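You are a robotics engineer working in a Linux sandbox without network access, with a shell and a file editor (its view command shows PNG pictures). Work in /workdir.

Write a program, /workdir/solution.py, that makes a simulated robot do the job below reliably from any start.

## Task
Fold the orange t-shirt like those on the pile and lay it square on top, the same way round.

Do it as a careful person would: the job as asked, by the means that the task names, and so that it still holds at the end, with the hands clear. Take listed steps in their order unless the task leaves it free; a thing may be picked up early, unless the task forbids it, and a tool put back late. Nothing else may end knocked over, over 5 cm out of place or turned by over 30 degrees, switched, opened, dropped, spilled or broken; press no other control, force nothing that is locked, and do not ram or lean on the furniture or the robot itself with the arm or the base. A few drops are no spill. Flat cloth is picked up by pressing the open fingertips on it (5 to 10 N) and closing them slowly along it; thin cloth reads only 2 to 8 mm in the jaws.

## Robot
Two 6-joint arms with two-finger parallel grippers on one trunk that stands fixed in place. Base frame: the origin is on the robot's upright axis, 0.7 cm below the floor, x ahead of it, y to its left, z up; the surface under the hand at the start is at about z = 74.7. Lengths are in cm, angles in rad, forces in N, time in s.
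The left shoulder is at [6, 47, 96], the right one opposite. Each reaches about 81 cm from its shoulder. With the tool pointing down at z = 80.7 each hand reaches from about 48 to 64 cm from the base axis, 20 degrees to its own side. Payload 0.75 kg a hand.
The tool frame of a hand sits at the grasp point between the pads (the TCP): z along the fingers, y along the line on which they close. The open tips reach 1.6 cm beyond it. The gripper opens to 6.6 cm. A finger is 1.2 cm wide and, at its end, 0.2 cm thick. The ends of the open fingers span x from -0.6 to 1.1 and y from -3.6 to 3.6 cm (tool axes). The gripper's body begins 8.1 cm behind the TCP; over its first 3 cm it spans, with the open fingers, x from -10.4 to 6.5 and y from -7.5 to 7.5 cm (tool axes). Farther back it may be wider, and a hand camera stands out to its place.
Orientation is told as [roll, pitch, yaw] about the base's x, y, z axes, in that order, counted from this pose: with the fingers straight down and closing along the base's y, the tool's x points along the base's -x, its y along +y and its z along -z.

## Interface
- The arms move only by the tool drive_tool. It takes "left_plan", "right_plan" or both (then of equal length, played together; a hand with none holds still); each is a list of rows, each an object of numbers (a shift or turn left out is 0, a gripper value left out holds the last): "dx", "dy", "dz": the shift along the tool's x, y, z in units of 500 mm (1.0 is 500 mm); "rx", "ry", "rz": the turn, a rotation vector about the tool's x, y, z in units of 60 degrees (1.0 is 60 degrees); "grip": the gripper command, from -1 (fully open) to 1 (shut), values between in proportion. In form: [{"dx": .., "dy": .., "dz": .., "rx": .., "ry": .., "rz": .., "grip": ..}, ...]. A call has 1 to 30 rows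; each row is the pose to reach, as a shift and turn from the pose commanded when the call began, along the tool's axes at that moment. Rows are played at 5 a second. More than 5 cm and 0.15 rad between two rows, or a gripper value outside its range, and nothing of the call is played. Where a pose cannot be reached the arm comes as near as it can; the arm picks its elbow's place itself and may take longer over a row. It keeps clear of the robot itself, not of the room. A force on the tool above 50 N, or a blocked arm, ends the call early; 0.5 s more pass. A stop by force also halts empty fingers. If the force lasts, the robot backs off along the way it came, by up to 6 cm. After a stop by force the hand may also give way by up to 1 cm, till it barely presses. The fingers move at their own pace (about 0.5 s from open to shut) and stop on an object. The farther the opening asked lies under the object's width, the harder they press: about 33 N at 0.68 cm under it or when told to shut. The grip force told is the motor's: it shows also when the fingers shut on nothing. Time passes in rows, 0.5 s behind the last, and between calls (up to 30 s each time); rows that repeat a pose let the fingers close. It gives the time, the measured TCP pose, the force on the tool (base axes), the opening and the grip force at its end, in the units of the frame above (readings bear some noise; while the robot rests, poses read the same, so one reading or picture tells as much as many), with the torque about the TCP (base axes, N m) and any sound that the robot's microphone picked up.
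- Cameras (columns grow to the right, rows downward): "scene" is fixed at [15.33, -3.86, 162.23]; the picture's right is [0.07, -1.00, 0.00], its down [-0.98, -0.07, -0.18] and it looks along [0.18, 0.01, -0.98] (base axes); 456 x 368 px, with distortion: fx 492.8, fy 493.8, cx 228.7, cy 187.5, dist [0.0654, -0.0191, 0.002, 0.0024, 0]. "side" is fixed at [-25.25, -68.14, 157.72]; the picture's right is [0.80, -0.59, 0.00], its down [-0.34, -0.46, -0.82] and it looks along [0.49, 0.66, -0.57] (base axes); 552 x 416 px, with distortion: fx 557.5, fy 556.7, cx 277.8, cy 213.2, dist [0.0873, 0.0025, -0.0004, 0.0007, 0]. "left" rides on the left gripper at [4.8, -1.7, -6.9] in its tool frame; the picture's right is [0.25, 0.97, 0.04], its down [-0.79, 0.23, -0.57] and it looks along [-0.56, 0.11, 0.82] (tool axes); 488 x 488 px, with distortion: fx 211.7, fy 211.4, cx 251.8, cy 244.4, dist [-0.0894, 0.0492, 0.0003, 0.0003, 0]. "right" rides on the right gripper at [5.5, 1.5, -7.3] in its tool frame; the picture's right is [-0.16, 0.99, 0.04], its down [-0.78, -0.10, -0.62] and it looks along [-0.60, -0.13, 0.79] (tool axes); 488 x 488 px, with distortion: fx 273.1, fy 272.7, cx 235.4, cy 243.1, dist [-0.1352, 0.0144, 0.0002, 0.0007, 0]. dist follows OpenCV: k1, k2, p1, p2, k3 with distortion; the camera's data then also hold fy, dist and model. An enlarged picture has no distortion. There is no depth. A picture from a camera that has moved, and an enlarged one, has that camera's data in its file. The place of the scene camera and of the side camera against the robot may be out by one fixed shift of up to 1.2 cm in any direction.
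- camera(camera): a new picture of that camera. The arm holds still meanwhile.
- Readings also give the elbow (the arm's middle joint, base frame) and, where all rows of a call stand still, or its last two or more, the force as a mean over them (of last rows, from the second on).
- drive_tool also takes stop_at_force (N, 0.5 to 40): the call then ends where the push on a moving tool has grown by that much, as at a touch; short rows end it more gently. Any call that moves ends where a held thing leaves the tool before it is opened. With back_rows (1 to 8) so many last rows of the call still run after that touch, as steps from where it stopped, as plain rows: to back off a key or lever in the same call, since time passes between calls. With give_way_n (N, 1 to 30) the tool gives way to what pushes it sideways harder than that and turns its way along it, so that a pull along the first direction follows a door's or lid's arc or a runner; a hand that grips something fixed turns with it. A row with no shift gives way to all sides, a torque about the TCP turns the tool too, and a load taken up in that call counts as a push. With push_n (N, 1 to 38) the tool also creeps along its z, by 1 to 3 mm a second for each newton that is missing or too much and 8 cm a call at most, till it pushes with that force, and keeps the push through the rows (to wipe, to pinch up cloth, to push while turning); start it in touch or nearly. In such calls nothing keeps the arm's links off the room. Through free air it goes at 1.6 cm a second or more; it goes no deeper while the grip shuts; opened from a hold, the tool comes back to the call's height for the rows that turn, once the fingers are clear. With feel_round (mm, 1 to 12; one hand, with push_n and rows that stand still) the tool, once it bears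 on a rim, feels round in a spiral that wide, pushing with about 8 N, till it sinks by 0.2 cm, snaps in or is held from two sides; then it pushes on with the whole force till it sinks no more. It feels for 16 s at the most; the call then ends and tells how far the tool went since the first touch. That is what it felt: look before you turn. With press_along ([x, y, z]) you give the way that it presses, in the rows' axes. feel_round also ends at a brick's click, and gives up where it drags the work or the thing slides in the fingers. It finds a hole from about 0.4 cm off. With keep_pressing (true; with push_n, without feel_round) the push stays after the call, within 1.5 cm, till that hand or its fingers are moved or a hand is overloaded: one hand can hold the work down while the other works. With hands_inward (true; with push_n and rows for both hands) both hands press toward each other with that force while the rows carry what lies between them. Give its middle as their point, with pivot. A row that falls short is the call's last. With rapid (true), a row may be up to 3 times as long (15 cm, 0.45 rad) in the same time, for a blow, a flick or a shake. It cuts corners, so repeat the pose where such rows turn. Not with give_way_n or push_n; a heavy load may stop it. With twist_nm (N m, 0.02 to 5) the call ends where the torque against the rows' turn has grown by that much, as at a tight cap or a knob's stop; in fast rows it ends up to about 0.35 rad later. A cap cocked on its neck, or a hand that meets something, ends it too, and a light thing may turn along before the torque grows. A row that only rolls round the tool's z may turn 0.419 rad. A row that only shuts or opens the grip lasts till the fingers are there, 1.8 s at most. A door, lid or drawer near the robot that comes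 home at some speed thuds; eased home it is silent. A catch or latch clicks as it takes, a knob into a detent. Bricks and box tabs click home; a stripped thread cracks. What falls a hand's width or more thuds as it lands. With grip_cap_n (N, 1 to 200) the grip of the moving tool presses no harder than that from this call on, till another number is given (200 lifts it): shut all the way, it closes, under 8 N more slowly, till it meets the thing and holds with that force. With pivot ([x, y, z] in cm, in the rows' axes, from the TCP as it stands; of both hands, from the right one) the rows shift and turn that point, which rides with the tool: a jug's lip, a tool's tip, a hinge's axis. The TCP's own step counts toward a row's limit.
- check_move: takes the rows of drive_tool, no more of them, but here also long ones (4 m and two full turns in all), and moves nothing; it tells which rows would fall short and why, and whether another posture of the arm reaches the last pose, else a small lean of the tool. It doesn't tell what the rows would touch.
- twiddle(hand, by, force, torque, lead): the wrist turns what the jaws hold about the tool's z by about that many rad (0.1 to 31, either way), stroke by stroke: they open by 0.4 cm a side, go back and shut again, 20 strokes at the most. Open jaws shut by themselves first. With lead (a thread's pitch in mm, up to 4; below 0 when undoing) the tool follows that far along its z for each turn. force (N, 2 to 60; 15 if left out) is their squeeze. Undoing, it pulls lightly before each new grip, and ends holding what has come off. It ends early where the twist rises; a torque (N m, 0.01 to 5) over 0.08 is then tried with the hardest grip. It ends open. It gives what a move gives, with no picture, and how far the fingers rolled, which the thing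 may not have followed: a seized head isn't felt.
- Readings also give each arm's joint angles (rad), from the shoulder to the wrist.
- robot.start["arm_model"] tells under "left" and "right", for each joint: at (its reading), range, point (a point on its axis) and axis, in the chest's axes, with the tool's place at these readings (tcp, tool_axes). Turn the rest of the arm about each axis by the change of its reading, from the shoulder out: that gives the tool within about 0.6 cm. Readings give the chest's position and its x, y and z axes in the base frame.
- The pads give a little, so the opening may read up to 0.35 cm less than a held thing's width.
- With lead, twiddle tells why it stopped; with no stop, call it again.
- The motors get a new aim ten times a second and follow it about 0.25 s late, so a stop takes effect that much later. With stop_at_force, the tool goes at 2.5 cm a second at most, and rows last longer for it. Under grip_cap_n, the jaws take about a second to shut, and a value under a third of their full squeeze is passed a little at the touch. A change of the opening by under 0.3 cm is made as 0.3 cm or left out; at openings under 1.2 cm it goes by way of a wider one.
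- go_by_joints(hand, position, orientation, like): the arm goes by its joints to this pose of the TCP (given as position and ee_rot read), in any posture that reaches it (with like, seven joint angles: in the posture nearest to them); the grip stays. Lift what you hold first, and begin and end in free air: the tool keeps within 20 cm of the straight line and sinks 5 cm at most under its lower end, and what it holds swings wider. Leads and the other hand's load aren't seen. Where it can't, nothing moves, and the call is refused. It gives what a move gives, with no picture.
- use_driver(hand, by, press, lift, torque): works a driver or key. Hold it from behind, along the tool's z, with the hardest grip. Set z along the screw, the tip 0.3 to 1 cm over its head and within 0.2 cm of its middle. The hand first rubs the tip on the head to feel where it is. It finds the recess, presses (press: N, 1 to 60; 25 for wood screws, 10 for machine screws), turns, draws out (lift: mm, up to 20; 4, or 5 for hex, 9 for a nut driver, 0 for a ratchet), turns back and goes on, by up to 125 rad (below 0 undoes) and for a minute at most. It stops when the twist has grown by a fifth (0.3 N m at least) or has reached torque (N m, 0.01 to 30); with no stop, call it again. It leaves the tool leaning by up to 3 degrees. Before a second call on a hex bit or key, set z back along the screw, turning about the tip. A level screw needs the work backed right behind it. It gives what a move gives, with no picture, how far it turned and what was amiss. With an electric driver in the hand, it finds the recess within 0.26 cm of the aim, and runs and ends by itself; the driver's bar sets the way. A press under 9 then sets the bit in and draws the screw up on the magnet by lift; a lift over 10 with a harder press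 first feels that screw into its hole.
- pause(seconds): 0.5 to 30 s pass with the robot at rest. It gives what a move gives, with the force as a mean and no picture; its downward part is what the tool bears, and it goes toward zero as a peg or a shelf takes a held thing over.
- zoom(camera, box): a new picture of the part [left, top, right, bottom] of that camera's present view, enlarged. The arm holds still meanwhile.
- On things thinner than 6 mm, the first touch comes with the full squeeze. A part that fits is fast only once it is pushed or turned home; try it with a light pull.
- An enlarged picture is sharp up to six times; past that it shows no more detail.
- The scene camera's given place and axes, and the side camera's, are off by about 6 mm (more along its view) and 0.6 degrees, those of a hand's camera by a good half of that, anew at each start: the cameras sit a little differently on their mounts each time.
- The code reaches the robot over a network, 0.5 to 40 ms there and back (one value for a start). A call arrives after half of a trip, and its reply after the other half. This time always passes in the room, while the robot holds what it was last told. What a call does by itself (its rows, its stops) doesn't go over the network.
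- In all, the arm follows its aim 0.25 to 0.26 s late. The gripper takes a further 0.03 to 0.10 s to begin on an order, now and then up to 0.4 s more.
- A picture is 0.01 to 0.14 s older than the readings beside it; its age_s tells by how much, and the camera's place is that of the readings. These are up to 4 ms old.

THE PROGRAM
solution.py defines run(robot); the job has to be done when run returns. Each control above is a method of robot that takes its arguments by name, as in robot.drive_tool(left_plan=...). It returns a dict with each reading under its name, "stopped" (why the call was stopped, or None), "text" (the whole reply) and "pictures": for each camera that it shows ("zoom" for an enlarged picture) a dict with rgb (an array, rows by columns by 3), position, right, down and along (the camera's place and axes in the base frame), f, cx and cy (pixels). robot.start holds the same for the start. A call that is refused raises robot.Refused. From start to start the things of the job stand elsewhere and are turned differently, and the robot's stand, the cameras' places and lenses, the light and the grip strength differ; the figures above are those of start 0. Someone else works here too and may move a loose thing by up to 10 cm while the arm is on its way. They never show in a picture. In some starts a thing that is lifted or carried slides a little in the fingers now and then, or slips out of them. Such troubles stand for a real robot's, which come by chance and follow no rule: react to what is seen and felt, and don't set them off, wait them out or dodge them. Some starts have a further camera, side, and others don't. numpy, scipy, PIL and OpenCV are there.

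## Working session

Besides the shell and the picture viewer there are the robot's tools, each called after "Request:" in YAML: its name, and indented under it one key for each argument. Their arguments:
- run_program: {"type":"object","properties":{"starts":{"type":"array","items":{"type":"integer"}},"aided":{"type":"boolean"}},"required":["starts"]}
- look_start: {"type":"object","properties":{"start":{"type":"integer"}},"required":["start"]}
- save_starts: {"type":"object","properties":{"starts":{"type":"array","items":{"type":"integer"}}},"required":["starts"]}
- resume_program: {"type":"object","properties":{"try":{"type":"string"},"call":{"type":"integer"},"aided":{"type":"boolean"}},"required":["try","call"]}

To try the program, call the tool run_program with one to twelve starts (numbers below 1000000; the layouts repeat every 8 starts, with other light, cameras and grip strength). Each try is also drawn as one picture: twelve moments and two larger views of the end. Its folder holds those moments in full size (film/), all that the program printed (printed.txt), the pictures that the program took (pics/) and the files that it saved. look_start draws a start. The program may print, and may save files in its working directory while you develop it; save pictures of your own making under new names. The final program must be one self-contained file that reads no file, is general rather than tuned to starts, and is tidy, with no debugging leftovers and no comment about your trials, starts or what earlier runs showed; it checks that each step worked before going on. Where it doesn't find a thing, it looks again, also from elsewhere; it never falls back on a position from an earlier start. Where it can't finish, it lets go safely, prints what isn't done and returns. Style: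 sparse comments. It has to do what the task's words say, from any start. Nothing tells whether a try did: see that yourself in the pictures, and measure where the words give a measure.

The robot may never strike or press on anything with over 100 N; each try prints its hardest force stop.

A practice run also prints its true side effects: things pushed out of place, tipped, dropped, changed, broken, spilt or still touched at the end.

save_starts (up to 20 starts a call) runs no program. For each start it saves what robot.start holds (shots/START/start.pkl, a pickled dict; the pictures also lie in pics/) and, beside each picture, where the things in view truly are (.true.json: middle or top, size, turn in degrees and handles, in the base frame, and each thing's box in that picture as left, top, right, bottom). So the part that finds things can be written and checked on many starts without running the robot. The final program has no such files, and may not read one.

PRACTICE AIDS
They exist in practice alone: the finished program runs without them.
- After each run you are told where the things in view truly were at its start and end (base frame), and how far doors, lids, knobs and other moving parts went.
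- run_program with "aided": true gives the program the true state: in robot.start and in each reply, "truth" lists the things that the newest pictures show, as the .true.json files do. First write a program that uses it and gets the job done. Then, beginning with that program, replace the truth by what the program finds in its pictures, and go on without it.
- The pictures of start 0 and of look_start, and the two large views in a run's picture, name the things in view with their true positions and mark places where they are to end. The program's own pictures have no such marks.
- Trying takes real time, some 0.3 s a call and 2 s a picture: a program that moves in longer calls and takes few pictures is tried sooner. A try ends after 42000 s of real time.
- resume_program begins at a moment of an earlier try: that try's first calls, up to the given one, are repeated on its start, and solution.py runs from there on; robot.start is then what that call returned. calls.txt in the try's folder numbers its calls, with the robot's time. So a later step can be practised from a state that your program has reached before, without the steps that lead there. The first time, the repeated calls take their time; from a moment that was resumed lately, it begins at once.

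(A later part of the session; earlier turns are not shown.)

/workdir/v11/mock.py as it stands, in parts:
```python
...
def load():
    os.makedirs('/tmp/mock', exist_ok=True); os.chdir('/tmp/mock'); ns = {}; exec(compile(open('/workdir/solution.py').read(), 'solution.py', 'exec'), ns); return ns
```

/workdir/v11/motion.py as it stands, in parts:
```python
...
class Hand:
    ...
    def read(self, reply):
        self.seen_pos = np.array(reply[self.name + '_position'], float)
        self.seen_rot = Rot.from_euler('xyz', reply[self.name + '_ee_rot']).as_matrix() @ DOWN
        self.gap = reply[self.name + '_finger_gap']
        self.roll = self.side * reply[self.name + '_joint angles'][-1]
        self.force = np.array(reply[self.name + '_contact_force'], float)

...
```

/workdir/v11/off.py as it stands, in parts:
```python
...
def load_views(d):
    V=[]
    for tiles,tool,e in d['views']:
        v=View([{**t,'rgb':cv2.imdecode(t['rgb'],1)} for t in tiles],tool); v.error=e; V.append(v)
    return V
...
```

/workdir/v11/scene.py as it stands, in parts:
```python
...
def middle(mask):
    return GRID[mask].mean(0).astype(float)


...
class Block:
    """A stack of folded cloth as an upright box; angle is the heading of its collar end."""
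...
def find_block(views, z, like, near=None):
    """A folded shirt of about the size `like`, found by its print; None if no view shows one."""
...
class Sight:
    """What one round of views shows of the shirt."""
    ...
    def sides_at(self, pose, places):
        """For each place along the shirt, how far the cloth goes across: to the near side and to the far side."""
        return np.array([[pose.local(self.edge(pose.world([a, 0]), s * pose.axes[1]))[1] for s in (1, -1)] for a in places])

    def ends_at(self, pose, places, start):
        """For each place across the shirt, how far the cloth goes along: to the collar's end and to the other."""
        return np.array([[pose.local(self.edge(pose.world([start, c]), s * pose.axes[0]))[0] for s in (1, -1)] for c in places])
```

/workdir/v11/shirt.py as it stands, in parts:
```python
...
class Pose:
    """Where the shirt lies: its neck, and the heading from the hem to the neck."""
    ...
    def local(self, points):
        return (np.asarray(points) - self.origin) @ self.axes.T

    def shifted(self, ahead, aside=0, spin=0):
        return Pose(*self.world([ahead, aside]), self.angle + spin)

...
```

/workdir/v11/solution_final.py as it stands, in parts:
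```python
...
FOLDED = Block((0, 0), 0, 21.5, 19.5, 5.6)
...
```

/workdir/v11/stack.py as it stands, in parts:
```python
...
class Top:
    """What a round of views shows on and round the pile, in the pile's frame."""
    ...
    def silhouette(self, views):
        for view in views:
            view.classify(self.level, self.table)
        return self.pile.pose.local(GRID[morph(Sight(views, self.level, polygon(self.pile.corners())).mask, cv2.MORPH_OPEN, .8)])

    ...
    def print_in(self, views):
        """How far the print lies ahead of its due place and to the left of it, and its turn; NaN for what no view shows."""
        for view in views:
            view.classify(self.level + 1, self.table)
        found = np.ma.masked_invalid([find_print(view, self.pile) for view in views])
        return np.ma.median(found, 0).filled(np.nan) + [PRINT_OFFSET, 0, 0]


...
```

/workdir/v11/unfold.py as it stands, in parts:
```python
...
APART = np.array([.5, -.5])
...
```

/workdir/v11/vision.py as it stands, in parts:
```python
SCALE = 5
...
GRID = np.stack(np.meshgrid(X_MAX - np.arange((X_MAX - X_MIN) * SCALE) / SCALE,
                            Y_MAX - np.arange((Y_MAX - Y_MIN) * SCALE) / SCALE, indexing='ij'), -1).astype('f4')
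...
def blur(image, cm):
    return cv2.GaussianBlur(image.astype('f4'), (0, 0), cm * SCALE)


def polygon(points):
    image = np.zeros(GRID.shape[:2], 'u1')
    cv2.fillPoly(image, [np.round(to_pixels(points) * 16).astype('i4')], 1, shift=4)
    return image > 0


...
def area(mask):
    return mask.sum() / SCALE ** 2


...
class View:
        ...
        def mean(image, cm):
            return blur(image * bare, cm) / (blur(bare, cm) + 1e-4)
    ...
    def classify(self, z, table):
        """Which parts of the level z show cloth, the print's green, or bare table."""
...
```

```bash
cd /workdir/dev; cat > t_prof.py <<'E'
import sys; A=sys.argv[1:]
exec(open('/workdir/dev/off.py').read()); APART=np.array([.5,-.5])
exec(open('/workdir/dev/stack.py').read().split('class Stacker')[0])
L57={200:[(15,16,17,17)],201:[(19,21,22,22)],202:[(20,21,22,24),(43,45,46,48)],203:[(50,52,53,54)],204:[(14,17,18,20),(35,37,38,39)],205:[(32,34,35,36),(56,58,59,60)],206:[(33,35,36,36)],207:[(18,21,22,24),(42,44,45,46),(70,72,73,74)],208:[(14,16,17,18)],209:[(23,27,28,29),(61,63,64,65)]}
def lays(runs):
    for D in sorted(sum((glob.glob(f'/workdir/runs/{r}_*') for r in runs),[])):
        fs={int(f.split('/look')[1].split('_')[0]):f for f in glob.glob(D+'/look*.pkl')}; ns=sorted(fs); tag={n:fs[n].split('_')[-1][:-4] for n in ns}
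        if '057_' in D: Ls=L57[int(D[-3:])]
        else:
            Ls=[]
            for i,n in enumerate(ns[:-1]):
                if tag[n]=='packet': pk=n
                if tag[n]=='lain' and tag[ns[i+1]]=='top': Ls.append((pk,n,ns[i+1],ns[i+1]))
        for l in Ls: yield D[-3:],l,[pickle.load(open(fs[n],'rb')) for n in l],'057_' in D
def top(d,refit):
    t=Top.__new__(Top); p=d['pile']; t.pile=Block(p['centre'],p['angle'],p['length'],p['width'],p['height']); t.table=polygon(d['table'])
    if refit:
        V=load_views(d)
        for v in V: v.classify(d['z'],t.table)
        t.pile=find_block(V,d['z'],FOLDED)
    t.level=d['z']+t.pile.height+2; t.half=np.array([t.pile.length,t.pile.width])/2; return t
if __name__=='__main__':
  R=[]
  for k,l,(b,la,t0,t1),re_ in lays(A):
    T=top(b,re_); row=[]
    for d in (t0,t1)[:1+(l[2]!=l[3])]:
        V=load_views(d); S=T.silhouette(V); pr=T.print_in(V)
        prof=np.array([[np.max(s*S[abs(S[:,0]-a)<1,1],initial=0) for a in (8,4,0,-4,-8)] for s in (1,-1)])
        ends=np.array([S[:,0].max(),-S[:,0].min()])
        print(k,l[2],'half',T.half.round(1),'L',prof[0].round(1),'R',prof[1].round(1),'ends',ends.round(1),'lime',pr.round(2),'held',T.print_in(load_views(la)).round(2) if d is t0 else '',flush=True)
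        if d is t0: R.append([*T.half,*prof.ravel(),*ends,*pr])
  R=np.array(R); print('mean',np.nanmean(R,0)); print('sd',np.nanstd(R,0))
E
(timeout 570 python3 t_prof.py 057 > /tmp/p57.txt 2>&1 &) ; timeout 570 python3 t_prof.py 055 056 > /tmp/p56.txt 2>&1; sleep 20; cat /tmp/p56.txt /tmp/p57.txt
```

```text
144 42 half [11.   9.6] L [9.5 9.4 8.9 8.9 8.6] R [ 9.5  9.5 10.  10.   9.8] ends [11.3 11.3] lime [-0.48 -0.39  0.1 ] held [-0.94 -0.39  0.12]
145 41 half [11.   9.6] L [ 9.2 10.7  9.9  9.7  9.4] R [8.  9.8 9.5 9.3 9.2] ends [10.6 13.7] lime [-0.34  1.33  0.14] held [-0.19  1.35  0.16]
147 35 half [10.6 10.3] L [ 9.9 11.3 11.5 11.  10. ] R [10.2 10.   9.9  9.9  9.5] ends [11.5 10.9] lime [ 0.81 -1.14  0.06] held [ 0.97 -1.06  0.08]
149 41 half [10.7  9.8] L [9.2 9.3 9.4 9.1 8.9] R [ 9.4 10.2 10.7 11.   9.7] ends [14.1 10.5] lime [ 2.28 -1.23  0.08] held [ 1.92 -1.04  0.12]
151 38 half [11.1 10. ] L [9.5 9.4 9.6 9.6 9.4] R [ 9.3  9.6  9.6 10.6 11.4] ends [11.5 12.6] lime [-0.33  1.57  0.34] held [-0.58  1.69  0.34]
154 42 half [10.9  9.6] L [9.  9.3 9.  9.4 9.4] R [ 9.6  9.3 10.  10.3 10.4] ends [11.7 10.3] lime [-0.21  1.18 -0.02] held [-0.73  1.31   nan]
155 38 half [10.8 10. ] L [ 9.6  9.6  9.6 10.1 10.6] R [11.9 11.3 10.4 10.2  9.5] ends [11.4 12.3] lime [-0.31 -0.47 -0.18] held [-0.59 -0.31 -0.12]
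156 48 half [11.   9.6] L [ 9.4 10.7 10.6 10.7 10.5] R [ 8.9 10.2 10.4 11.1  9.6] ends [10.4 10.6] lime [-0.49 -0.57 -0.04] held [-0.94 -0.55 -0.02]
157 32 half [10.8  9.8] L [ 9.2 10.8 11.  11.7 11.9] R [ 9.6  9.6 11.  10.9 11.1] ends [ 9.7 12.3] lime [-0.62 -0.77 -0.07] held [-0.48 -0.87 -0.02]
157 66 half [10.9  9.5] L [9.2 9.1 9.4 9.1 9. ] R [10.2 10.5 10.9 11.  11. ] ends [12.2 10.9] lime [ 0.79 -1.14  0.06] held [ 0.01 -1.25  0.1 ]
158 34 half [10.9  9.7] L [ 8.9  9.5 10.2 10.4 10.7] R [11.1 11.1 11.  10.8 10.3] ends [10.3 12.9] lime [-0.78  0.51 -0.04] held [-0.82  0.7  -0.02]
159 32 half [11.2  9.8] L [9.4 9.3 9.4 9.7 9.5] R [10.2 10.2 10.2 10.9 11.6] ends [11.  11.3] lime [-0.38 -0.84  0.1 ] held [-0.53 -0.75  0.12]
160 72 half [10.9  9.6] L [9.3 9.4 9.2 9.4 9.7] R [12.5 11.7 11.5 11.5 11. ] ends [14.1 10.7] lime [ 1.44 -0.74  0.  ] held [ 0.52 -0.36  0.06]
161 32 half [11.   9.6] L [9.2 9.1 9.6 9.5 9.3] R [ 9.6  9.4 10.8 11.6 12. ] ends [10.6 11.8] lime [-0.59 -0.08  0.11] held [-0.27 -0.42  0.02]
161 74 half [11.   9.4] L [9.1 9.4 8.7 8.3 7.8] R [9.1 9.1 9.  9.5 9.9] ends [13.1 11.5] lime [ 0.36 -0.53  0.14] held [ 0.57 -1.13   nan]
162 46 half [11.   9.7] L [ 9.4  9.6 10.2 10.5 10.6] R [ 9.3  9.8 10.2  9.9  9.4] ends [11.7 11.3] lime [-0.77  0.28 -0.08] held [-0.99  0.2  -0.08]
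163 31 half [10.8 10.1] L [ 9.5  9.7 10.8 10.8 10.2] R [9.3 9.7 9.9 9.8 9.2] ends [10.7 11.2] lime [-0.32  0.2  -0.06] held [-0.39  0.27 -0.02]
164 34 half [11.3  9.7] L [11.4 11.5 11.4 11.1 10.7] R [10.5 10.1  9.7  9.6  9.4] ends [12.5 10.6] lime [-0.09 -1.25  0.06] held [-0.42 -1.32  0.02]
165 31 half [10.7  9.6] L [10.3 10.4 10.2  9.8  9.3] R [ 9.9  9.8 10.6 10.8 10.8] ends [12.  10.8] lime [-0.07 -0.44 -0.04] held [-0.48 -0.49 -0.08]
166 31 half [10.8  9.4] L [ 9.4  9.8 10.2 10.2 10.1] R [9.6 9.5 9.5 9.7 9.9] ends [11.3 12.6] lime [ 0.01 -0.36 -0.06] held [-0.06 -0.19 -0.04]
167 35 half [11.2  9.8] L [ 9.3  9.2  9.9 10.   9.1] R [11.3 11.6 10.9 11.  11.3] ends [10.8 11.7] lime [-0.63 -1.84  0.08] held [-0.66 -1.69  0.08]
mean [10.94  9.72  9.47  9.83  9.94  9.96  9.75  9.96 10.1  10.28 10.45 10.28 11.56 11.52 -0.03 -0.32  0.03]
sd [0.17 0.23 0.52 0.73 0.76 0.81 0.88 1.01 0.73 0.62 0.67 0.85 1.13 0.89 0.76 0.87 0.11]
200 17 half [10.9  9.6] L [ 9.5  9.2 10.   9.9 10.1] R [10.3 10.4 10.2 10.2 10.1] ends [10.9 11.2] lime [-0.98 -0.43  0.02] held [-1.12 -0.43  0.06]
201 22 half [11.   9.4] L [9.3 9.6 8.7 8.6 8.6] R [10.7 10.6 11.  11.3 11.2] ends [12.7 11.1] lime [-0.42 -0.13  0.  ] held [-0.49 -0.16  0.02]
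202 22 half [11.1  9.7] L [11.2 11.9 11.6 11.1 10.7] R [11.1 10.8  9.8  9.9  6.7] ends [11.9 11.6] lime [ 0.06  0.26 -0.12] held [nan nan nan]
202 22 half [11.1  9.7] L [11.2 12.6 12.5 11.  10.5] R [11.1 11.  10.6 10.3  8.1] ends [12.  11.7] lime [ 0.41 -0.06 -0.1 ] held 
202 46 half [11.1  9.5] L [10.5 12.2 12.1 11.7 12.4] R [10.7 10.8 10.5 10.   9.3] ends [10.6 12.1] lime [-1.28  0.31 -0.3 ] held [nan nan nan]
202 46 half [11.1  9.5] L [10.3 12.6 12.5 11.8 12.4] R [10.1 10.8 10.5 10.   9.3] ends [10.4 12. ] lime [-1.36  0.52 -0.25] held 
203 53 half [10.9  9.6] L [ 8.9  9.7 10.5 11.  10.8] R [9.5 9.4 9.4 9.7 9.8] ends [11.  11.7] lime [-0.41 -0.41 -0.04] held [ 0.05 -0.26 -0.02]
203 53 half [10.9  9.6] L [ 8.7  9.5 10.5 10.8 10.6] R [ 9.7  9.4  9.6  9.9 10. ] ends [11.4 11.5] lime [-0.09 -0.78 -0.03] held 
204 18 half [11.1  9.6] L [11.5 13.8 14.3 13.  11.1] R [ 9.1 10.  11.1 10.3  9.1] ends [11.8 11. ] lime [-0.06 -0.1  -0.06] held [ 0.1   0.02 -0.08]
204 18 half [11.1  9.6] L [11.9 13.8 14.3 13.  11.1] R [ 9.1 10.4 11.1 10.4  9.1] ends [12.4 11. ] lime [ 0.3   0.06 -0.05] held 
204 38 half [11.   9.4] L [ 9.6 10.3 10.5 10.9 10.5] R [9.  9.2 9.3 9.8 9.7] ends [11.5 10.9] lime [-0.37 -1.    0.02] held [-0.48 -0.91  0.06]
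204 38 half [11.   9.4] L [ 9.6 10.9 10.7 10.8 10.5] R [9.  9.3 9.5 9.8 9.8] ends [10.9 10.9] lime [-0.38 -0.97  0.04] held 
205 35 half [10.9  9.4] L [9.8 9.8 9.5 9.4 9.2] R [11.4 11.3 11.1 11.2 11.7] ends [11.6 11.1] lime [-0.74 -1.08  0.1 ] held [-1.11 -1.22  0.1 ]
205 35 half [10.9  9.4] L [9.8 9.8 9.3 9.2 9.2] R [11.6 11.3 11.1 11.2 11.7] ends [11.6 11.1] lime [-0.57 -1.11  0.1 ] held 
205 59 half [11.   9.3] L [9.1 9.4 9.2 9.2 8.7] R [12.4 12.1 11.4 11.2 10.9] ends [12.3 11.4] lime [-1.03 -1.52  0.06] held [-1.42 -1.58  0.08]
205 59 half [11.   9.3] L [9.1 9.4 9.1 9.2 8.7] R [12.6 12.3 11.4 11.  10.9] ends [12.4 11.4] lime [-1.05 -1.51  0.06] held 
206 36 half [10.9  9.5] L [ 9.8  9.9 10.6 10.9 11.1] R [ 9.8 10.2 10.3 10.3  9.9] ends [11.2 10.8] lime [-0.1   0.12 -0.06] held [-0.38  0.21 -0.06]
207 22 half [11.2 10.1] L [10.1 11.9 12.1 12.  10.4] R [10.5 10.7 11.1 10.8 10. ] ends [13.9 10.8] lime [0.03 0.66 0.26] held [-0.36  0.68 -0.1 ]
207 22 half [11.2 10.1] L [10.1 11.9 12.2 12.  10.4] R [10.7 11.3 11.5 10.8 10. ] ends [13.9 10.8] lime [0.15 0.67 0.26] held 
207 45 half [11.   9.4] L [ 9.1 10.6 10.9 10.5  9.8] R [11.5 12.  11.5 10.8 11.3] ends [12.1 10.9] lime [ 0.15 -1.26  0.  ] held [ 0.04 -1.09  0.04]
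207 45 half [11.   9.4] L [ 9.1 10.6 10.9 10.5  9.8] R [11.5 11.8 11.1 10.8 11.3] ends [12.1 11.1] lime [ 0.16 -1.26  0.  ] held 
207 73 half [10.9  9.4] L [9.4 9.1 9.  8.7 8.4] R [13.4 12.9 12.1 12.2 12. ] ends [13.4  9.9] lime [ 0.56 -1.8   0.04] held [-0.25 -1.49  0.1 ]
207 73 half [10.9  9.4] L [9.4 9.1 9.  8.7 8.4] R [13.4 12.9 12.1 12.2 12.1] ends [13.4  9.9] lime [ 0.55 -1.76  0.04] held 
208 17 half [10.9  9.5] L [ 9.1  9.5  9.7 10.1 10.2] R [9.9 9.6 9.2 9.1 9. ] ends [11.4 10.7] lime [ 0.02 -0.66 -0.04] held [-0.12 -0.51 -0.02]
208 17 half [10.9  9.5] L [ 9.1 10.2 10.6 10.5 10.4] R [9.7 9.6 9.2 9.1 9. ] ends [11.2 10.9] lime [ 0.28 -0.34 -0.02] held 
209 28 half [11.   9.5] L [ 9.7 10.2 10.9 11.1 10.8] R [11.2 10.6 10.8 10.9 11.1] ends [13.  10.3] lime [-0.42  0.28  0.04] held [-0.23  0.48  0.02]
```

```bash
cd /workdir/dev; tail -5 /tmp/p57.txt; python3 t_ahead.py 055 056; cat > t_pk2.py <<'E'
import sys; B=sys.argv[1:]
exec(open('/workdir/dev/t_prof.py').read().split("if __name")[0])
def sight_of(d):
    s=Sight.__new__(Sight); s.mask=np.unpackbits(d['mask']).reshape(GRID.shape[:2])>0; s.area=area(s.mask)
    s.depth=blur(ndimage.distance_transform_edt(s.mask)-ndimage.distance_transform_edt(~s.mask),.3)/SCALE; return s
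for k,l,(b,la,t0,t1),re_ in lays(B):
    sight=sight_of(b); pose=Pose(*middle(sight.mask),np.pi); places=np.arange(-7,8)
    for _ in range(2):
        sides, ends = sight.sides_at(pose, places), sight.ends_at(pose, places, 0)
        a,c=np.polyfit(places, sides.mean(1), 1)[0], -np.polyfit(places, ends[:, 1], 1)[0]
        pose = pose.shifted(0, sides.mean(), (a+c)/2)
    P=pose.local(GRID[sight.mask]); length=np.percentile(ends[:, 0], 80) - ends[:, 1].mean(); w=sides[:,0]-sides[:,1]
    print(k,l[0],'L %.1f W %.1f'%(length,w.mean()),'box',np.ptp(P,axis=0).round(1),'shear %.2f'%(a-c),'fill %.2f'%(sight.area/np.prod(np.ptp(P,axis=0))),'w',w[::3].round(1))
E
python3 t_pk2.py 055 056 057
```

```text
209 28 half [11.   9.5] L [ 9.7 10.2 10.9 11.1 10.8] R [11.2 10.6 10.8 10.9 11.1] ends [13.2 10.3] lime [-0.34  0.27  0.04] held 
209 64 half [10.8  9.6] L [8.8 9.6 9.  8.6 8. ] R [8.9 9.  9.5 9.6 9.8] ends [13.1 10.4] lime [-1.1  -0.46 -0.08] held [-1.32 -0.59  0.02]
209 64 half [10.8  9.6] L [8.8 9.6 8.9 8.6 8. ] R [8.9 9.  9.5 9.6 9.8] ends [13.1 10.4] lime [-1.1  -0.48 -0.08] held 
mean [10.99  9.53  9.7  10.41 10.55 10.41 10.05 10.6  10.6  10.53 10.44 10.11 12.02 11.   -0.38 -0.45 -0.01]
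sd [0.11 0.17 0.76 1.29 1.42 1.24 1.16 1.2  1.05 0.84 0.77 1.26 0.94 0.53 0.51 0.7  0.11]
156 L 23.9 W 19.9 pileL 22.0 slab-box -0.1 0.5 held -0.4 lime -0.5 -0.6 rear -10.4 front 7.7 neck 8.1 seen front -0.6 rear -0.4 | left 10.2 right -8.3 seen 1.2 1.5
157 L 24.7 W 19.3 pileL 21.6 slab-box 0.0 -0.3 held -0.5 lime -0.7 -0.8 rear -11.3 front 8.1 neck 7.7 seen front -1.1 rear 1.5 | left 10.8 right -9.1 seen 2.1 1.2
157 L 24.4 W 18.8 pileL 21.8 slab-box -0.1 -0.3 held 0.0 lime 0.8 -1.2 rear -8.6 front 11.3 neck 9.6 seen front 1.4 rear -0.0 | left 8.8 right -9.6 seen -0.1 1.5
158 L 24.9 W 20.1 pileL 21.9 slab-box -0.1 -0.2 held -0.8 lime -0.8 0.5 rear -12.1 front 9.1 neck 9.6 seen front -0.6 rear 2.0 | left 9.8 right -9.2 seen 1.0 1.6
159 L 24.6 W 18.0 pileL 22.4 slab-box 0.4 0.1 held -0.5 lime -0.4 -0.8 rear -11.2 front 8.9 neck 8.4 seen front -0.3 rear 0.3 | left 7.6 right -10.6 seen -0.0 1.8
160 L 24.2 W 20.0 pileL 21.7 slab-box -0.0 -0.1 held 0.5 lime 1.4 -0.8 rear -7.9 front 12.4 neck 11.7 seen front 3.2 rear -0.2 | left 8.0 right -11.8 seen 0.2 2.9
161 L 23.9 W 18.6 pileL 22.1 slab-box 0.3 -0.3 held -0.3 lime -0.5 -0.1 rear -10.8 front 9.9 neck 6.4 seen front -0.4 rear 0.8 | left 8.2 right -10.1 seen 0.0 2.5
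161 L 23.9 W 16.4 pileL 22.1 slab-box 0.4 -0.1 held 0.6 lime 0.4 -0.6 rear -10.8 front 11.3 neck 9.7 seen front 2.1 rear 0.2 | left 8.4 right -8.4 seen 0.0 0.7
162 L 23.8 W 19.1 pileL 22.1 slab-box -0.3 0.6 held -1.0 lime -0.8 0.3 rear -8.8 front 10.6 neck 9.2 seen front 0.6 rear 0.3 | left 8.9 right -8.8 seen 0.9 0.5
163 L 24.4 W 17.8 pileL 21.6 slab-box -0.1 0.3 held -0.4 lime -0.3 0.2 rear -10.8 front 10.0 neck 9.4 seen front -0.1 rear 0.6 | left 9.1 right -9.2 seen 0.7 -0.3
164 L 24.1 W 20.3 pileL 22.6 slab-box 0.1 0.3 held -0.5 lime -0.1 -1.3 rear -9.4 front 11.8 neck 11.0 seen front 1.3 rear -0.7 | left 10.0 right -9.8 seen 1.8 0.8
165 L 24.6 W 19.8 pileL 21.5 slab-box -0.6 -0.5 held -0.5 lime -0.1 -0.4 rear -8.7 front 10.6 neck 10.6 seen front 1.3 rear 0.1 | left 10.2 right -9.8 seen 0.9 1.1
166 L 24.6 W 18.7 pileL 21.6 slab-box 0.3 0.3 held -0.1 lime -0.0 -0.4 rear -11.9 front 9.5 neck 9.7 seen front 0.5 rear 1.8 | left 9.6 right -9.8 seen 1.0 0.6
167 L 23.8 W 19.8 pileL 22.4 slab-box 0.4 0.5 held -0.7 lime -0.6 -1.8 rear -11.2 front 9.0 neck 8.7 seen front -0.4 rear 0.5 | left 7.8 right -11.2 seen 0.3 1.8
144 17 L 24.5 W 17.2 box [25.  17.6] shear 0.11 fill 0.92 w [17.3 17.1 17.3 17.3 16.9]
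145 20 L 25.6 W 18.1 box [26.4 19.4] shear 0.01 fill 0.84 w [17.3 17.5 17.9 18.  19.3]
147 14 L 24.9 W 18.7 box [25.2 19.1] shear 0.03 fill 0.91 w [19.2 19.  18.8 18.5 18.2]
149 16 L 23.5 W 19.7 box [24.  20.3] shear 0.00 fill 0.91 w [20.1 20.1 19.9 19.5 19.2]
151 17 L 25.3 W 18.6 box [26.3 20.3] shear -0.02 fill 0.83 w [20.2 19.6 18.7 18.2 17.4]
154 21 L 24.0 W 18.4 box [24.2 19.6] shear -0.07 fill 0.90 w [19.7 18.9 18.4 17.9 17.8]
155 17 L 24.6 W 18.6 box [25.  19.4] shear -0.03 fill 0.90 w [19.2 18.8 18.5 18.5 18.4]
156 33 L 23.9 W 19.9 box [24.4 21. ] shear -0.07 fill 0.88 w [21.1 20.6 18.9 19.5 19.9]
157 17 L 24.7 W 19.3 box [25.7 22.1] shear -0.24 fill 0.79 w [21.8 20.4 19.2 18.3 18.2]
157 52 L 24.4 W 18.8 box [24.8 20.1] shear -0.02 fill 0.88 w [20.  19.8 19.1 18.3 17.8]
158 19 L 24.9 W 20.1 box [25.4 20.9] shear 0.02 fill 0.89 w [20.  20.3 20.3 20.1 19.8]
159 17 L 24.6 W 18.1 box [24.8 20.6] shear -0.05 fill 0.82 w [20.1 18.8 18.1 17.5 17.2]
160 57 L 24.2 W 20.0 box [24.2 20.4] shear 0.01 fill 0.93 w [20.3 20.  19.8 20.1 19.7]
161 17 L 23.9 W 18.6 box [24.3 20.8] shear -0.01 fill 0.84 w [20.5 19.7 19.2 17.7 17. ]
161 59 L 23.9 W 16.4 box [24.1 17.6] shear 0.03 fill 0.90 w [16.5 16.5 16.7 16.3 16.1]
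162 31 L 23.8 W 19.2 box [24.4 19.4] shear -0.03 fill 0.91 w [19.  18.9 19.  19.4 19.2]
163 16 L 24.4 W 17.9 box [24.9 18.2] shear 0.00 fill 0.93 w [17.9 18.  18.  17.8 17.8]
164 19 L 24.1 W 20.4 box [24.6 21.4] shear -0.02 fill 0.92 w [19.9 20.3 20.1 20.4 20.6]
165 16 L 24.6 W 19.8 box [24.6 20.4] shear -0.01 fill 0.93 w [20.3 19.9 19.5 19.7 19.9]
166 16 L 24.6 W 18.8 box [25.  19.4] shear -0.00 fill 0.91 w [19.2 19.  18.9 18.6 18.5]
167 20 L 23.8 W 19.8 box [24.4 21. ] shear -0.05 fill 0.88 w [21.1 20.8 20.1 19.2 18.7]
200 15 L 21.6 W 20.4 box [22.2 21. ] shear 0.09 fill 0.91 w [21.  20.7 20.5 20.3 19.9]
201 19 L 22.0 W 20.3 box [23.8 20.9] shear 0.11 fill 0.87 w [20.9 20.7 20.3 20.1 19.8]
202 20 L 23.9 W 20.3 box [24.5 22.3] shear -0.13 fill 0.83 w [19.7 19.7 19.6 21.3 21.3]
202 43 L 23.9 W 20.9 box [24.6 22. ] shear -0.11 fill 0.89 w [20.9 20.7 20.6 21.4 21.3]
203 50 L 23.7 W 18.4 box [24.1 20.2] shear -0.07 fill 0.86 w [19.9 19.3 18.6 17.7 17.4]
204 14 L 24.3 W 19.9 box [24.8 21. ] shear -0.13 fill 0.88 w [20.9 20.7 19.9 19.4 19.3]
204 35 L 24.2 W 18.5 box [24.7 19.6] shear 0.00 fill 0.89 w [19.5 19.1 18.5 18.1 17.9]
205 32 L 24.2 W 19.3 box [24.8 19.8] shear -0.01 fill 0.92 w [19.6 19.3 19.1 19.3 19.5]
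205 56 L 23.9 W 19.7 box [25.3 20.3] shear -0.04 fill 0.89 w [19.3 19.4 19.4 19.7 20. ]
206 33 L 24.3 W 19.7 box [24.9 21.2] shear 0.03 fill 0.87 w [20.8 20.5 20.1 19.5 18.8]
207 18 L 25.1 W 20.6 box [25.7 22.3] shear -0.02 fill 0.83 w [19.3 19.8 21.3 21.7 21. ]
207 42 L 23.9 W 21.0 box [24.3 21.5] shear -0.06 fill 0.93 w [20.8 21.  20.5 20.8 21.5]
207 70 L 24.1 W 20.0 box [25.2 20.9] shear -0.06 fill 0.88 w [20.6 20.3 19.9 19.7 19.9]
208 14 L 21.7 W 20.6 box [22.5 21.3] shear 0.10 fill 0.90 w [21.3 20.9 20.6 20.5 20.1]
209 23 L 24.9 W 19.8 box [25.3 20.7] shear -0.00 fill 0.86 w [20.9 20.3 19.8 19.5 19.3]
209 61 L 23.4 W 20.2 box [24.1 21.7] shear 0.19 fill 0.85 w [21.1 20.6 20.1 19.9 19.7]
```

```bash
cd /workdir/runs; for d in 050_* 051_* 052_* 056_start158 056_start165; do echo $d $(tail -1 $d/calls.txt) $(tail -1 $d/log.txt | cut -c1-60); done; grep -E "^LOOK|^DO" 056_start165/log.txt | awk '{print $1,$2,$3,$NF}' | tr '\n' ';'
```

```text
050_start109 691 698.1 s zoom real 4724.872706890106
051_start108 4 10.1 s pause
052_start109 4 10.1 s pause
056_start158 563 592.2 s zoom real 4768.864565610886
056_start165 527 557.2 s zoom real 4593.038963794708
LOOK 1 survey 120;LOOK 2 room 189;DO loosen  loosen;LOOK 3 open 467;DO loosen  loosen;LOOK 4 trail 622;LOOK 5 open 929;DO open_out  open_out;LOOK 7 face 1072;LOOK 8 across 1216;LOOK 10 open 1544;DO fold  fold;LOOK 11 half 1864;LOOK 12 strip 2145;LOOK 13 drawn 2270;LOOK 14 packet 2429;LOOK 15 packet 2615;LOOK 16 packet 2753;LOOK 23 lain 3585;LOOK 24 lain 4013;LOOK 31 top 4402;LOOK 32 pushed 4588;DONE   DONE;tail: cannot open '051_start108/log.txt' for reading: No such file or directory
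tail: cannot open '052_start109/log.txt' for reading: No such file or directory
```

```bash
cd /workdir; ls v9 v10 v11; for v in v9 v10 v11; do echo == $v; grep -n -A1 "def fold_line" $v/fold.py; grep -n "^TAPER" $v/fold.py; grep -n "target +=" $v/fold.py; done; cd runs; for d in 054_* 055_* 056_*; do grep -E "^(half|strip)" $d/log.txt | sed "s/^/${d: -3} /" | cut -c1-260; done
```

```text
v10:
after.py
callno.py
cat.py
crop.py
ed.py
exp.py
exp5.py
exp6.py
exp7.py
exp8.py
exp9.py
fold.py
ik.py
job.py
known.py
last.py
m2.py
main.py
mkknown.py
mock.py
mont.py
motion.py
off.py
pairs.py
pk.py
raw.py
raw2.py
rows.py
scene.py
seq.py
shim.py
shirt.py
show.py
snaps.py
stack.py
t_body.py
t_corn.py
t_cov.py
t_cov2.py
t_diff.py
t_exp.py
t_full.py
t_half.py
t_lag.py
t_lay.py
t_lime.py
t_miss.py
t_mock.py
t_mock7.py
t_neck.py
t_pile.py
t_pile2.py
t_rereg.py
t_roll.py
t_side.py
t_sl.py
t_st.py
t_st2.py
t_top.py
unfold.py
util.py
var.py
vision.py

v11:
after.py
callno.py
cat.py
crop.py
ed.py
exp.py
exp5.py
exp6.py
exp7.py
exp8.py
exp9.py
final.py
fold.py
ik.py
job.py
known.py
last.py
m2.py
main.py
many.py
mkknown.py
mock.py
mont.py
motion.py
off.py
pairs.py
pk.py
raw.py
raw2.py
rows.py
scene.py
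seq.py
shim.py
shirt.py
show.py
snaps.py
solution_final.py
stack.py
t_ahead.py
t_body.py
t_corn.py
t_cov.py
t_cov2.py
t_diff.py
t_ends.py
t_exp.py
t_full.py
t_half.py
t_lag.py
t_lay.py
t_lime.py
t_miss.py
t_mock.py
t_mock7.py
t_neck.py
t_pile.py
t_pile2.py
t_reach.py
t_rereg.py
t_roll.py
t_side.py
t_sl.py
t_st.py
t_st2.py
t_top.py
unfold.py
util.py
var.py
vision.py

v9:
after.py
callno.py
cat.py
crop.py
ed.py
exp.py
exp5.py
exp6.py
exp7.py
exp8.py
exp9.py
fold.py
ik.py
job.py
known.py
last.py
m2.py
main.py
mkknown.py
mock.py
mont.py
motion.py
off.py
pairs.py
pk.py
raw.py
raw2.py
rows.py
scene.py
seq.py
shim.py
shirt.py
show.py
snaps.py
stack.py
t_body.py
t_corn.py
t_cov.py
t_cov2.py
t_diff.py
t_exp.py
t_full.py
t_half.py
t_lag.py
t_lay.py
t_lime.py
t_miss.py
t_mock.py
t_mock7.py
t_neck.py
t_pile.py
t_pile2.py
t_rereg.py
t_roll.py
t_side.py
t_sl.py
t_st.py
t_st2.py
t_top.py
unfold.py
util.py
var.py
vision.py
== v9
23:    def fold_line(self):
24-        return (self.pile.width + FOLDED.width) / 4 - 1.15
1:TAPER = 1.4
40:        target += (np.clip(18 * (.28 - hand.gap), -2.5, 2) + .25 * (9.3 - flap)) * way
== v10
26:    def fold_line(self):
27-        return (self.pile.width + FOLDED.width) / 4 - .95
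1:TAPER = 1.1
42:        target += (np.clip(18 * (.28 - hand.gap), -2.5, 2) + .25 * (9.3 - flap)) * way
== v11
27:    def fold_line(self):
28-        return (self.pile.width + FOLDED.width) / 4 - .95
1:TAPER = 1.1
43:        target += (np.clip(18 * (.28 - hand.gap), -2.5, 2) + .25 * (9.3 - flap)) * way
132 half [[7.8, 7.1, 6.9, 7.1, 7.2, 7.2, 7.0], [9.2, 8.8, 9.0, 9.5, 10.0, 10.5, 10.7]] 9.105435885655103
132 strip [74.73  3.16] 2.1322246711872737 widths [17.1 17.6 18.4 18.7 18.7 18.7 18.3 17.7 16.9 16.3 16.6 17.3 17.7] middles [ 1.45  1.3   1.    0.75  0.35  0.25  0.15 -0.05 -0.15  0.05 -0.1  -0.25 -0.55] hems [-45.06 -46.22]
133 half [[10.7, 10.4, 10.3, 10.1, 10.1, 9.9, 9.7], [9.4, 9.4, 9.6, 9.6, 9.8, 10.0, 10.0]] 9.00934321440852
133 strip [74.55  1.6 ] -1.5261727083614698 widths [18.9 19.9 20.3 20.3 20.3 20.3 20.2 20.1 19.9 19.9 19.9 19.9 19.5] middles [-0.05 -0.05  0.05  0.05  0.15  0.05  0.1   0.15  0.05 -0.05 -0.15 -0.25 -0.35] hems [-48.9  -48.86]
134 half [[9.4, 9.1, 9.4, 9.4, 9.5, 9.6, 9.4], [8.9, 8.8, 8.7, 8.7, 8.6, 8.3, 8.1]] 8.984622030993338
134 strip [73.26  1.46] 2.5609573090089137 widths [15.6 17.  18.4 19.1 19.3 19.4 19.2 18.9 18.5 18.2 18.1 18.  17.5] middles [-0.6  -0.3  -0.2  -0.15  0.05  0.1   0.    0.05 -0.15 -0.2  -0.05  0.1   0.25] hems [-47.06 -46.5 ]
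135 half [[10.9, 10.6, 10.5, 10.2, 10.0, 9.9, 9.6], [10.6, 10.3, 10.0, 9.8, 9.6, 9.4, 9.1]] 9.055077113840952
135 strip [74.05  1.6 ] 2.661027642457621 widths [17.7 18.7 19.8 20.7 22.1 22.6 22.5 21.9 21.2 20.7 19.9 19.1 19. ] middles [-0.75 -0.55 -0.3  -0.05  0.15  0.   -0.15  0.05  0.   -0.05  0.05  0.05 -0.1 ] hems [-48.  -48.1]
136 half [[10.5, 10.5, 10.5, 10.6, 10.6, 10.6, 10.5], [9.9, 9.5, 9.4, 9.4, 9.5, 9.7, 9.5]] 8.91244220430789
136 strip [73.19  4.42] 3.714322957748105 widths [18.3 18.5 18.8 19.  19.2 19.7 19.8 20.3 20.1 20.  20.  20.1 19.9] middles [ 0.95  0.65  0.5   0.3   0.2   0.05 -0.1  -0.15 -0.05  0.    0.   -0.05 -0.15] hems [-47.9 -48. ]
137 half [[7.9, 7.7, 7.8, 7.5, 7.3, 7.2, 7.0], [9.2, 9.0, 9.1, 9.1, 9.0, 8.9, 8.7]] 9.020622903877795
137 strip [74.65 -1.77] -3.4296700855759363 widths [18.6 18.3 18.5 18.7 18.3 18.  17.6 17.3 16.7 16.6 16.4 16.  15.7] middles [ 1.1   0.85  0.85  0.55  0.15 -0.1  -0.1  -0.25 -0.15 -0.1  -0.2  -0.2   0.05] hems [-48.16 -47.76]
138 half [[9.5, 9.6, 9.6, 9.6, 9.5, 9.7, 9.9], [10.5, 10.1, 9.9, 9.7, 9.6, 9.6, 10.0]] 9.012577555030742
138 strip [75.99  0.63] -1.4174868578812145 widths [18.  18.9 19.7 20.4 20.6 20.7 20.3 20.1 19.8 19.7 19.4 19.5 20. ] middles [ 1.5   1.05  0.75  0.3   0.1   0.05 -0.25 -0.25 -0.2  -0.15 -0.    0.15 -0.  ] hems [-47.  -48.2]
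139 half [[10.1, 9.9, 9.9, 9.9, 9.6, 9.5, 9.4], [8.2, 8.1, 7.9, 7.9, 7.9, 7.8, 7.9]] 9.218971462237363
139 strip [73.36  4.47] 3.3256280148907837 widths [18.9 19.4 19.7 19.6 19.5 19.1 18.9 18.7 18.3 17.9 17.8 17.4 17.3] middles [-0.25 -0.2  -0.25 -0.1  -0.05 -0.05 -0.05  0.05  0.05  0.05  0.2   0.   -0.15] hems [-48.2 -48. ]
140 half [[10.0, 9.9, 10.1, 10.0, 9.9, 10.0, 10.0], [9.7, 9.5, 9.4, 9.3, 9.2, 9.3, 9.4]] 9.17778231544579
140 strip [75.37  2.6 ] 2.8664889341073643 widths [20.5 20.8 21.1 20.9 20.7 20.4 20.2 19.8 19.4 19.5 19.4 19.4 19.3] middles [-0.15 -0.2  -0.15 -0.15 -0.05  0.   -0.1   0.    0.1   0.15  0.1  -0.   -0.15] hems [-48.76 -49.4 ]
141 half [[10.4, 10.1, 10.0, 10.1, 10.0, 9.7, 9.6], [10.9, 10.8, 10.7, 10.7, 11.4, 12.0, 12.3]] 9.032162496831791
141 strip [74.83  2.57] 1.6083778147771923 widths [20.2 20.9 21.1 21.3 21.4 21.1 21.3 21.1 20.9 20.3 21.1 21.7 21.9] middles [-0.2  -0.35 -0.25 -0.15  0.    0.05  0.25  0.25  0.25  0.25 -0.05 -0.55 -0.75] hems [-49.  -48.6]
142 half [[10.6, 10.4, 10.4, 10.2, 10.3, 10.3, 10.1], [8.5, 8.3, 8.3, 8.4, 8.4, 8.3, 8.1]] 8.990877054803246
142 strip [72.91  1.97] -0.24616339558759845 widths [17.3 17.7 18.5 19.1 19.5 19.3 19.5 19.1 18.8 18.7 18.6 18.4 18.1] middles [ 0.05  0.35  0.15  0.05  0.05  0.05 -0.05 -0.05  0.   -0.05 -0.1  -0.    0.05] hems [-47.9 -47.4]
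143 half [[9.6, 9.4, 9.3, 9.1, 8.9, 8.8, 8.8], [9.5, 9.2, 9.3, 9.0, 8.7, 8.6, 8.5]] 9.07326272609743
143 strip [74.16 -0.78] -2.5021047786551494 widths [20.  20.3 20.5 20.4 20.1 19.9 19.7 19.3 18.9 18.7 18.  17.7 17.1] middles [-0.1  -0.15 -0.15 -0.1  -0.05 -0.05 -0.05  0.15  0.05  0.05  0.1   0.05  0.05] hems [-48.4 -48.6]
144 half [[7.6, 7.6, 7.7, 7.9, 8.2, 8.5, 8.5], [8.5, 8.5, 8.4, 8.2, 8.0, 7.9, 7.8]] 8.513363671703816
144 strip [73.3   0.12] 1.1954417621751372 widths [15.6 16.5 17.  17.3 17.5 17.5 17.2 16.9 16.1 16.1 16.2 16.3 16.3] middles [ 0.1   0.05  0.    0.05  0.15  0.05 -0.1  -0.25 -0.25 -0.25  0.1   0.25  0.45] hems [-47.16 -47.1 ]
145 half [[8.0, 8.1, 8.3, 8.4, 8.4, 8.5, 8.4], [9.0, 8.6, 8.3, 7.9, 7.5, 7.4, 7.8]] 8.610306994563274
145 strip [74.67  1.68] 3.3888292943726697 widths [17.1 17.9 18.4 18.7 18.4 18.3 17.8 17.5 17.  16.8 16.2 16.  16.5] middles [ 0.55  0.15 -0.1  -0.25 -0.3  -0.05 -0.1  -0.15 -0.1   0.2   0.4   0.5  -0.15] hems [-46.16 -48.  ]
146 half [[4.5, 4.8, 5.0, 5.2, 5.5, 5.7, 5.9], [9.4, 9.3, 9.3, 9.3, 9.1, 8.8, 8.9]] 8.676936540438916
147 half [[7.9, 8.0, 8.1, 8.1, 8.1, 8.1, 8.1], [9.3, 9.1, 9.1, 9.1, 8.8, 8.5, 8.4]] 8.8981527816064
147 strip [75.28  0.15] 0.8975087042850712 widths [17.4 18.1 18.3 18.3 17.9 17.1 17.1 17.1 17.1 17.1 16.9 16.5 17.6] middles [ 0.6   0.35  0.25  0.15 -0.05 -0.35 -0.15 -0.15 -0.05 -0.05  0.15  0.35 -0.1 ] hems [-48.06 -49.3 ]
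148 half [[8.7, 8.6, 8.7, 8.7, 9.5, 9.4, 8.2], [3.0, 2.8, 0.9, 0.2, 0.9, 2.8, 3.5]] 8.690363956470351
148 half [[3.5, 3.8, 3.9, 4.0, 3.6, 3.9, 3.9], [7.0, 7.1, 7.1, 6.9, 6.6, 6.4, 6.4]] 8.690363956470351
149 half [[10.2, 10.2, 10.2, 10.0, 10.0, 9.7, 9.3], [9.4, 9.2, 9.2, 9.3, 9.3, 9.3, 9.2]] 8.627828690303955
149 strip [73.62  2.68] 1.2616324153858236 widths [16.6 18.2 19.5 19.9 20.1 20.3 20.1 19.9 19.5 19.3 19.4 19.3 18.7] middles [-0.2  -0.3  -0.25 -0.15 -0.05 -0.05 -0.05  0.05  0.15  0.15  0.2   0.05 -0.15] hems [-47.32 -46.36]
151 half [[8.7, 8.6, 8.4, 8.2, 8.2, 8.0, 7.7], [10.7, 10.5, 10.2, 9.9, 9.7, 9.3, 9.0]] 8.712806690192428
151 strip [71.31 -1.92] 0.6070867201678486 widths [15.3 16.2 17.1 17.9 18.6 19.3 19.5 19.4 19.4 18.9 18.4 17.9 17. ] middles [ 0.45  0.3   0.05  0.05  0.   -0.05 -0.25 -0.1   0.1  -0.05  0.1   0.05  0.1 ] hems [-47.2 -47.8]
152 half [[4.5, 4.5, 4.5, 4.6, 4.5, 4.5, 4.4], [10.3, 10.2, 9.9, 9.7, 9.6, 9.6, 9.5]] 8.729926101258163
152 half [[9.6, 9.5, 9.3, 9.1, 9.1, 9.0, 9.0], [10.5, 10.4, 10.2, 10.0, 9.8, 9.7, 9.4]] 8.729926101258163
152 strip [72.84  0.43] -0.5618654041564535 widths [19.  19.5 19.8 20.1 20.3 20.2 20.  20.  19.6 19.4 19.1 18.6 18.1] middles [ 0.6   0.35  0.5   0.35  0.45  0.1  -0.1  -0.2  -0.2  -0.2  -0.15  0.    0.05] hems [-47.36 -48.1 ]
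153 half [[8.0, 7.8, 7.8, 7.8, 7.6, 7.6, 7.6], [9.4, 9.0, 8.7, 8.5, 8.3, 8.0, 7.6]] 8.590332005312243
153 strip [74.39 -0.15] 1.63849836861615 widths [14.1 15.3 16.2 17.2 17.5 17.7 17.9 17.7 17.3 16.6 16.3 15.7 14.9] middles [ 0.05 -0.05 -0.1   0.   -0.35 -0.15 -0.15 -0.15 -0.05  0.1   0.15  0.15  0.45] hems [-46.6 -46.9]
153 half [[8.5, 8.5, 8.2, 8.2, 7.9, 7.7, 7.6], [7.4, 7.4, 7.3, 7.4, 7.3, 7.4, 7.0]] 8.612169754716115
153 strip [73.17  1.58] 0.6639385955659209 widths [12.7 14.2 14.5 15.6 16.2 16.4 16.5 16.5 16.3 16.1 15.5 15.3 14.8] middles [ 0.55  0.5   0.65  0.5  -0.    0.1   0.25 -0.05 -0.15 -0.05 -0.05 -0.15 -0.1 ] hems [-46.7 -46.4]
154 half [[9.8, 9.8, 9.9, 9.7, 9.7, 9.7, 9.6], [7.5, 7.4, 7.5, 7.5, 7.5, 7.7, 7.6]] 8.60402466740132
154 strip [74.77  5.2 ] 4.079751533406305 widths [17.  17.3 18.  18.5 18.6 18.4 18.  17.7 17.5 17.3 17.2 17.2 17.2] middles [ 0.5   0.35  0.3   0.25  0.3   0.2  -0.   -0.15 -0.05 -0.15 -0.1  -0.1  -0.1 ] hems [-46.76 -47.2 ]
155 half [[10.1, 9.8, 9.9, 9.8, 9.7, 9.5, 9.4], [8.4, 8.3, 8.2, 8.2, 8.3, 8.4, 8.7]] 8.885767243106045
155 strip [72.24  3.1 ] -0.44337962649347357 widths [16.1 16.9 17.3 17.5 17.9 18.1 18.  17.9 17.9 18.  18.  18.3 18.2] middles [ 1.45  1.25  0.95  0.65  0.45  0.35  0.2  -0.05 -0.05 -0.2  -0.2  -0.35 -0.8 ] hems [-48.2 -48.8]
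156 half [[8.5, 8.6, 8.5, 8.4, 8.5, 8.4, 8.4], [9.4, 9.1, 9.0, 8.9, 9.3, 10.0, 10.4]] 8.881030285551585
156 strip [75.29 -2.7 ] -3.099099733856364 widths [12.3 14.7 15.9 16.9 17.9 19.  18.5 18.4 18.1 17.8 17.5 17.8 18.6] middles [-0.55 -0.25 -0.15 -0.05 -0.15  0.   -0.35 -0.1   0.15  0.3   0.35  0.2  -0.4 ] hems [-45.3 -46.3]
157 half [[8.8, 8.7, 8.5, 8.4, 8.2, 8.0, 7.7], [9.5, 9.5, 9.4, 9.4, 9.8, 9.9, 10.0]] 8.793448649475707
157 strip [70.91  3.01] 2.4295742387997312 widths [16.1 18.  19.9 20.5 20.9 21.1 20.9 20.1 18.8 18.1 17.9 17.8 17.7] middles [-1.05 -0.8  -0.45 -0.05 -0.05  0.15  0.35  0.25  0.   -0.05 -0.05 -0.1  -0.45] hems [-45.66 -46.16]
157 half [[8.8, 9.2, 9.3, 9.5, 9.4, 9.2, 9.1], [9.4, 9.1, 9.1, 9.0, 9.0, 8.9, 8.7]] 8.755808908159878
157 strip [73.92  4.4 ] 5.604015620701562 widths [18.7 19.4 19.7 20.1 20.2 20.  19.6 18.7 18.4 18.4 18.5 18.2 17.6] middles [-0.15 -0.2  -0.15 -0.25 -0.1  -0.1   0.   -0.15  0.    0.2   0.25  0.1   0.1 ] hems [-46.66 -47.9 ]
158 half [[9.9, 9.8, 9.8, 9.7, 9.7, 9.8, 9.8], [8.6, 8.5, 8.2, 8.2, 8.2, 8.1, 8.0]] 8.791398720956215
158 strip [75.44  2.08] 1.0948000853843376 widths [20.5 20.7 20.7 20.5 20.7 19.8 18.7 18.7 18.4 18.1 17.9 17.9 17.9] middles [ 0.25  0.25  0.25  0.25  0.35 -0.   -0.35 -0.25 -0.2  -0.05 -0.05  0.15  0.25] hems [-46.16 -48.16]
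159 half [[9.5, 9.0, 8.8, 8.7, 8.7, 8.5, 8.3], [9.2, 9.0, 8.6, 8.8, 9.1, 9.3, 9.4]] 8.861786434431513
159 strip [74.85  0.15] 0.5056331542430382 widths [17.9 18.4 18.8 19.6 19.7 19.3 19.4 19.1 18.5 17.5 17.7 17.7 17.5] middles [-1.35 -1.   -0.8  -0.6  -0.35 -0.05  0.3   0.55  0.35  0.35  0.05 -0.25 -0.65] hems [-47.4 -47.7]
160 half [[11.0, 10.7, 10.7, 10.8, 10.7, 10.6, 10.4], [8.9, 8.8, 8.7, 8.7, 8.6, 8.7, 9.0]] 8.716744605717327
160 strip [73.05  3.5 ] 1.6434966053380078 widths [19.9 20.1 20.2 20.1 20.3 20.5 20.4 20.1 19.9 19.5 19.5 19.5 19.4] middles [ 0.75  0.55  0.4   0.15  0.15  0.05 -0.1  -0.15  0.05 -0.05  0.05 -0.05 -0.2 ] hems [-47.2 -48. ]
161 half [[8.7, 8.7, 8.5, 8.5, 8.4, 8.4, 8.2], [8.4, 8.4, 8.4, 8.4, 8.3, 8.3, 8.1]] 8.863985681535905
161 strip [74.41  0.44] 1.0264925451445623 widths [16.7 17.3 19.3 20.4 20.6 20.5 19.2 18.4 17.6 17.1 16.9 16.7 16.5] middles [-0.45 -0.25 -0.85 -0.7  -0.6  -0.25  0.4   0.4   0.3   0.25  0.05 -0.05 -0.05] hems [-44.5 -44.7]
161 half [[8.6, 8.6, 8.6, 8.3, 8.3, 8.2, 8.1], [8.1, 8.0, 8.1, 8.4, 8.4, 8.5, 8.4]] 8.832745961815537
161 strip [74.89  1.05] -0.6271618091542371 widths [15.7 16.3 16.7 16.5 17.  17.  17.1 17.1 16.7 16.9 16.7 16.7 16.2] middles [ 0.75  0.75  0.75  0.65  0.3   0.   -0.15 -0.05 -0.05 -0.15 -0.15 -0.15 -0.1 ] hems [-46.9 -47.4]
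162 half [[10.5, 10.5, 10.5, 10.3, 10.1, 9.9, 9.7], [10.2, 10.0, 9.8, 9.6, 9.6, 9.6, 9.4]] 8.820384695339794
162 strip [76.46  2.3 ] 0.4302538497908097 widths [19.3 20.1 20.9 21.9 22.3 22.3 21.9 21.3 20.8 20.7 20.  19.7 19.1] middles [ 0.15  0.15  0.05 -0.05 -0.05 -0.05 -0.15 -0.05  0.1   0.25  0.1   0.05 -0.05] hems [-47.9  -47.96]
162 half [[7.7, 7.6, 7.6, 7.5, 7.5, 7.7, 7.4], [9.8, 9.9, 10.1, 10.4, 10.6, 10.9, 11.2]] 8.820384695339794
162 strip [76.75  0.39] -0.9106856041762392 widths [16.4 17.4 18.4 18.7 19.  18.9 18.8 18.1 17.8 17.9 18.1 18.3 18.5] middles [ 1.    0.8   0.6   0.45  0.3   0.25  0.1  -0.05  0.   -0.05 -0.05 -0.15 -0.25] hems [-47.26 -45.66]
163 half [[10.1, 9.9, 9.8, 9.8, 9.8, 9.6, 9.5], [7.8, 7.6, 7.7, 7.6, 7.8, 7.9, 7.8]] 9.071979675386151
163 strip [73.84  4.2 ] 1.8739471648937656 widths [16.9 18.1 18.5 18.9 18.9 18.7 18.5 18.3 18.  17.9 17.7 17.5 17.5] middles [-0.35 -0.25  0.05  0.25  0.15  0.15  0.15  0.15  0.   -0.05 -0.05 -0.25 -0.35] hems [-48.26 -48.1 ]
164 half [[8.5, 8.4, 8.5, 8.4, 8.3, 8.3, 8.3], [10.8, 10.5, 10.4, 10.1, 10.0, 9.9, 9.7]] 8.948438698065834
164 strip [74.95 -2.54] -2.192491370351032 widths [21.2 21.3 21.5 21.1 20.8 20.4 19.9 19.5 18.9 18.9 18.4 18.1 17.7] middles [ 0.5   0.35  0.15  0.05  0.   -0.1  -0.25 -0.15 -0.05  0.05  0.1   0.05  0.35] hems [-47.7 -47.9]
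165 half [[11.3, 11.2, 11.0, 10.8, 10.4, 10.3, 10.1], [8.9, 8.8, 8.8, 9.0, 9.1, 9.3, 9.3]] 8.83758912587617
165 strip [74.44  5.69] 4.751683011987127 widths [19.4 20.  20.1 20.2 20.3 20.2 20.2 20.  19.6 19.6 19.6 19.5 19.5] middles [-0.4  -0.4  -0.35 -0.2  -0.05  0.1   0.1   0.1   0.2   0.2   0.   -0.25 -0.25] hems [-48.3 -47.7]
166 half [[8.4, 7.9, 8.2, 8.1, 8.0, 7.8, 7.8], [9.6, 9.4, 9.4, 9.2, 9.3, 9.3, 9.1]] 8.729338436975478
166 strip [72.73 -0.82] -1.041987980279553 widths [18.6 19.5 19.9 20.3 20.2 19.9 19.5 18.7 18.  17.7 17.3 17.3 16.9] middles [ 0.1   0.05  0.15  0.35  0.2   0.15 -0.05 -0.15 -0.3  -0.15 -0.15 -0.05 -0.05] hems [-47.06 -47.9 ]
167 half [[8.8, 8.8, 8.5, 8.4, 8.4, 8.6, 8.3], [10.1, 10.1, 10.1, 10.1, 10.3, 10.3, 10.3]] 8.830566794622975
167 strip [74.51  0.3 ] -0.356968645066054 widths [18.7 19.6 20.1 20.7 20.5 20.3 19.9 19.7 19.3 18.9 18.7 18.9 18.3] middles [ 0.45  0.2  -0.05 -0.15  0.05 -0.05  0.15  0.25  0.05 -0.05 -0.15 -0.05 -0.35] hems [-48.1  -48.16]
```

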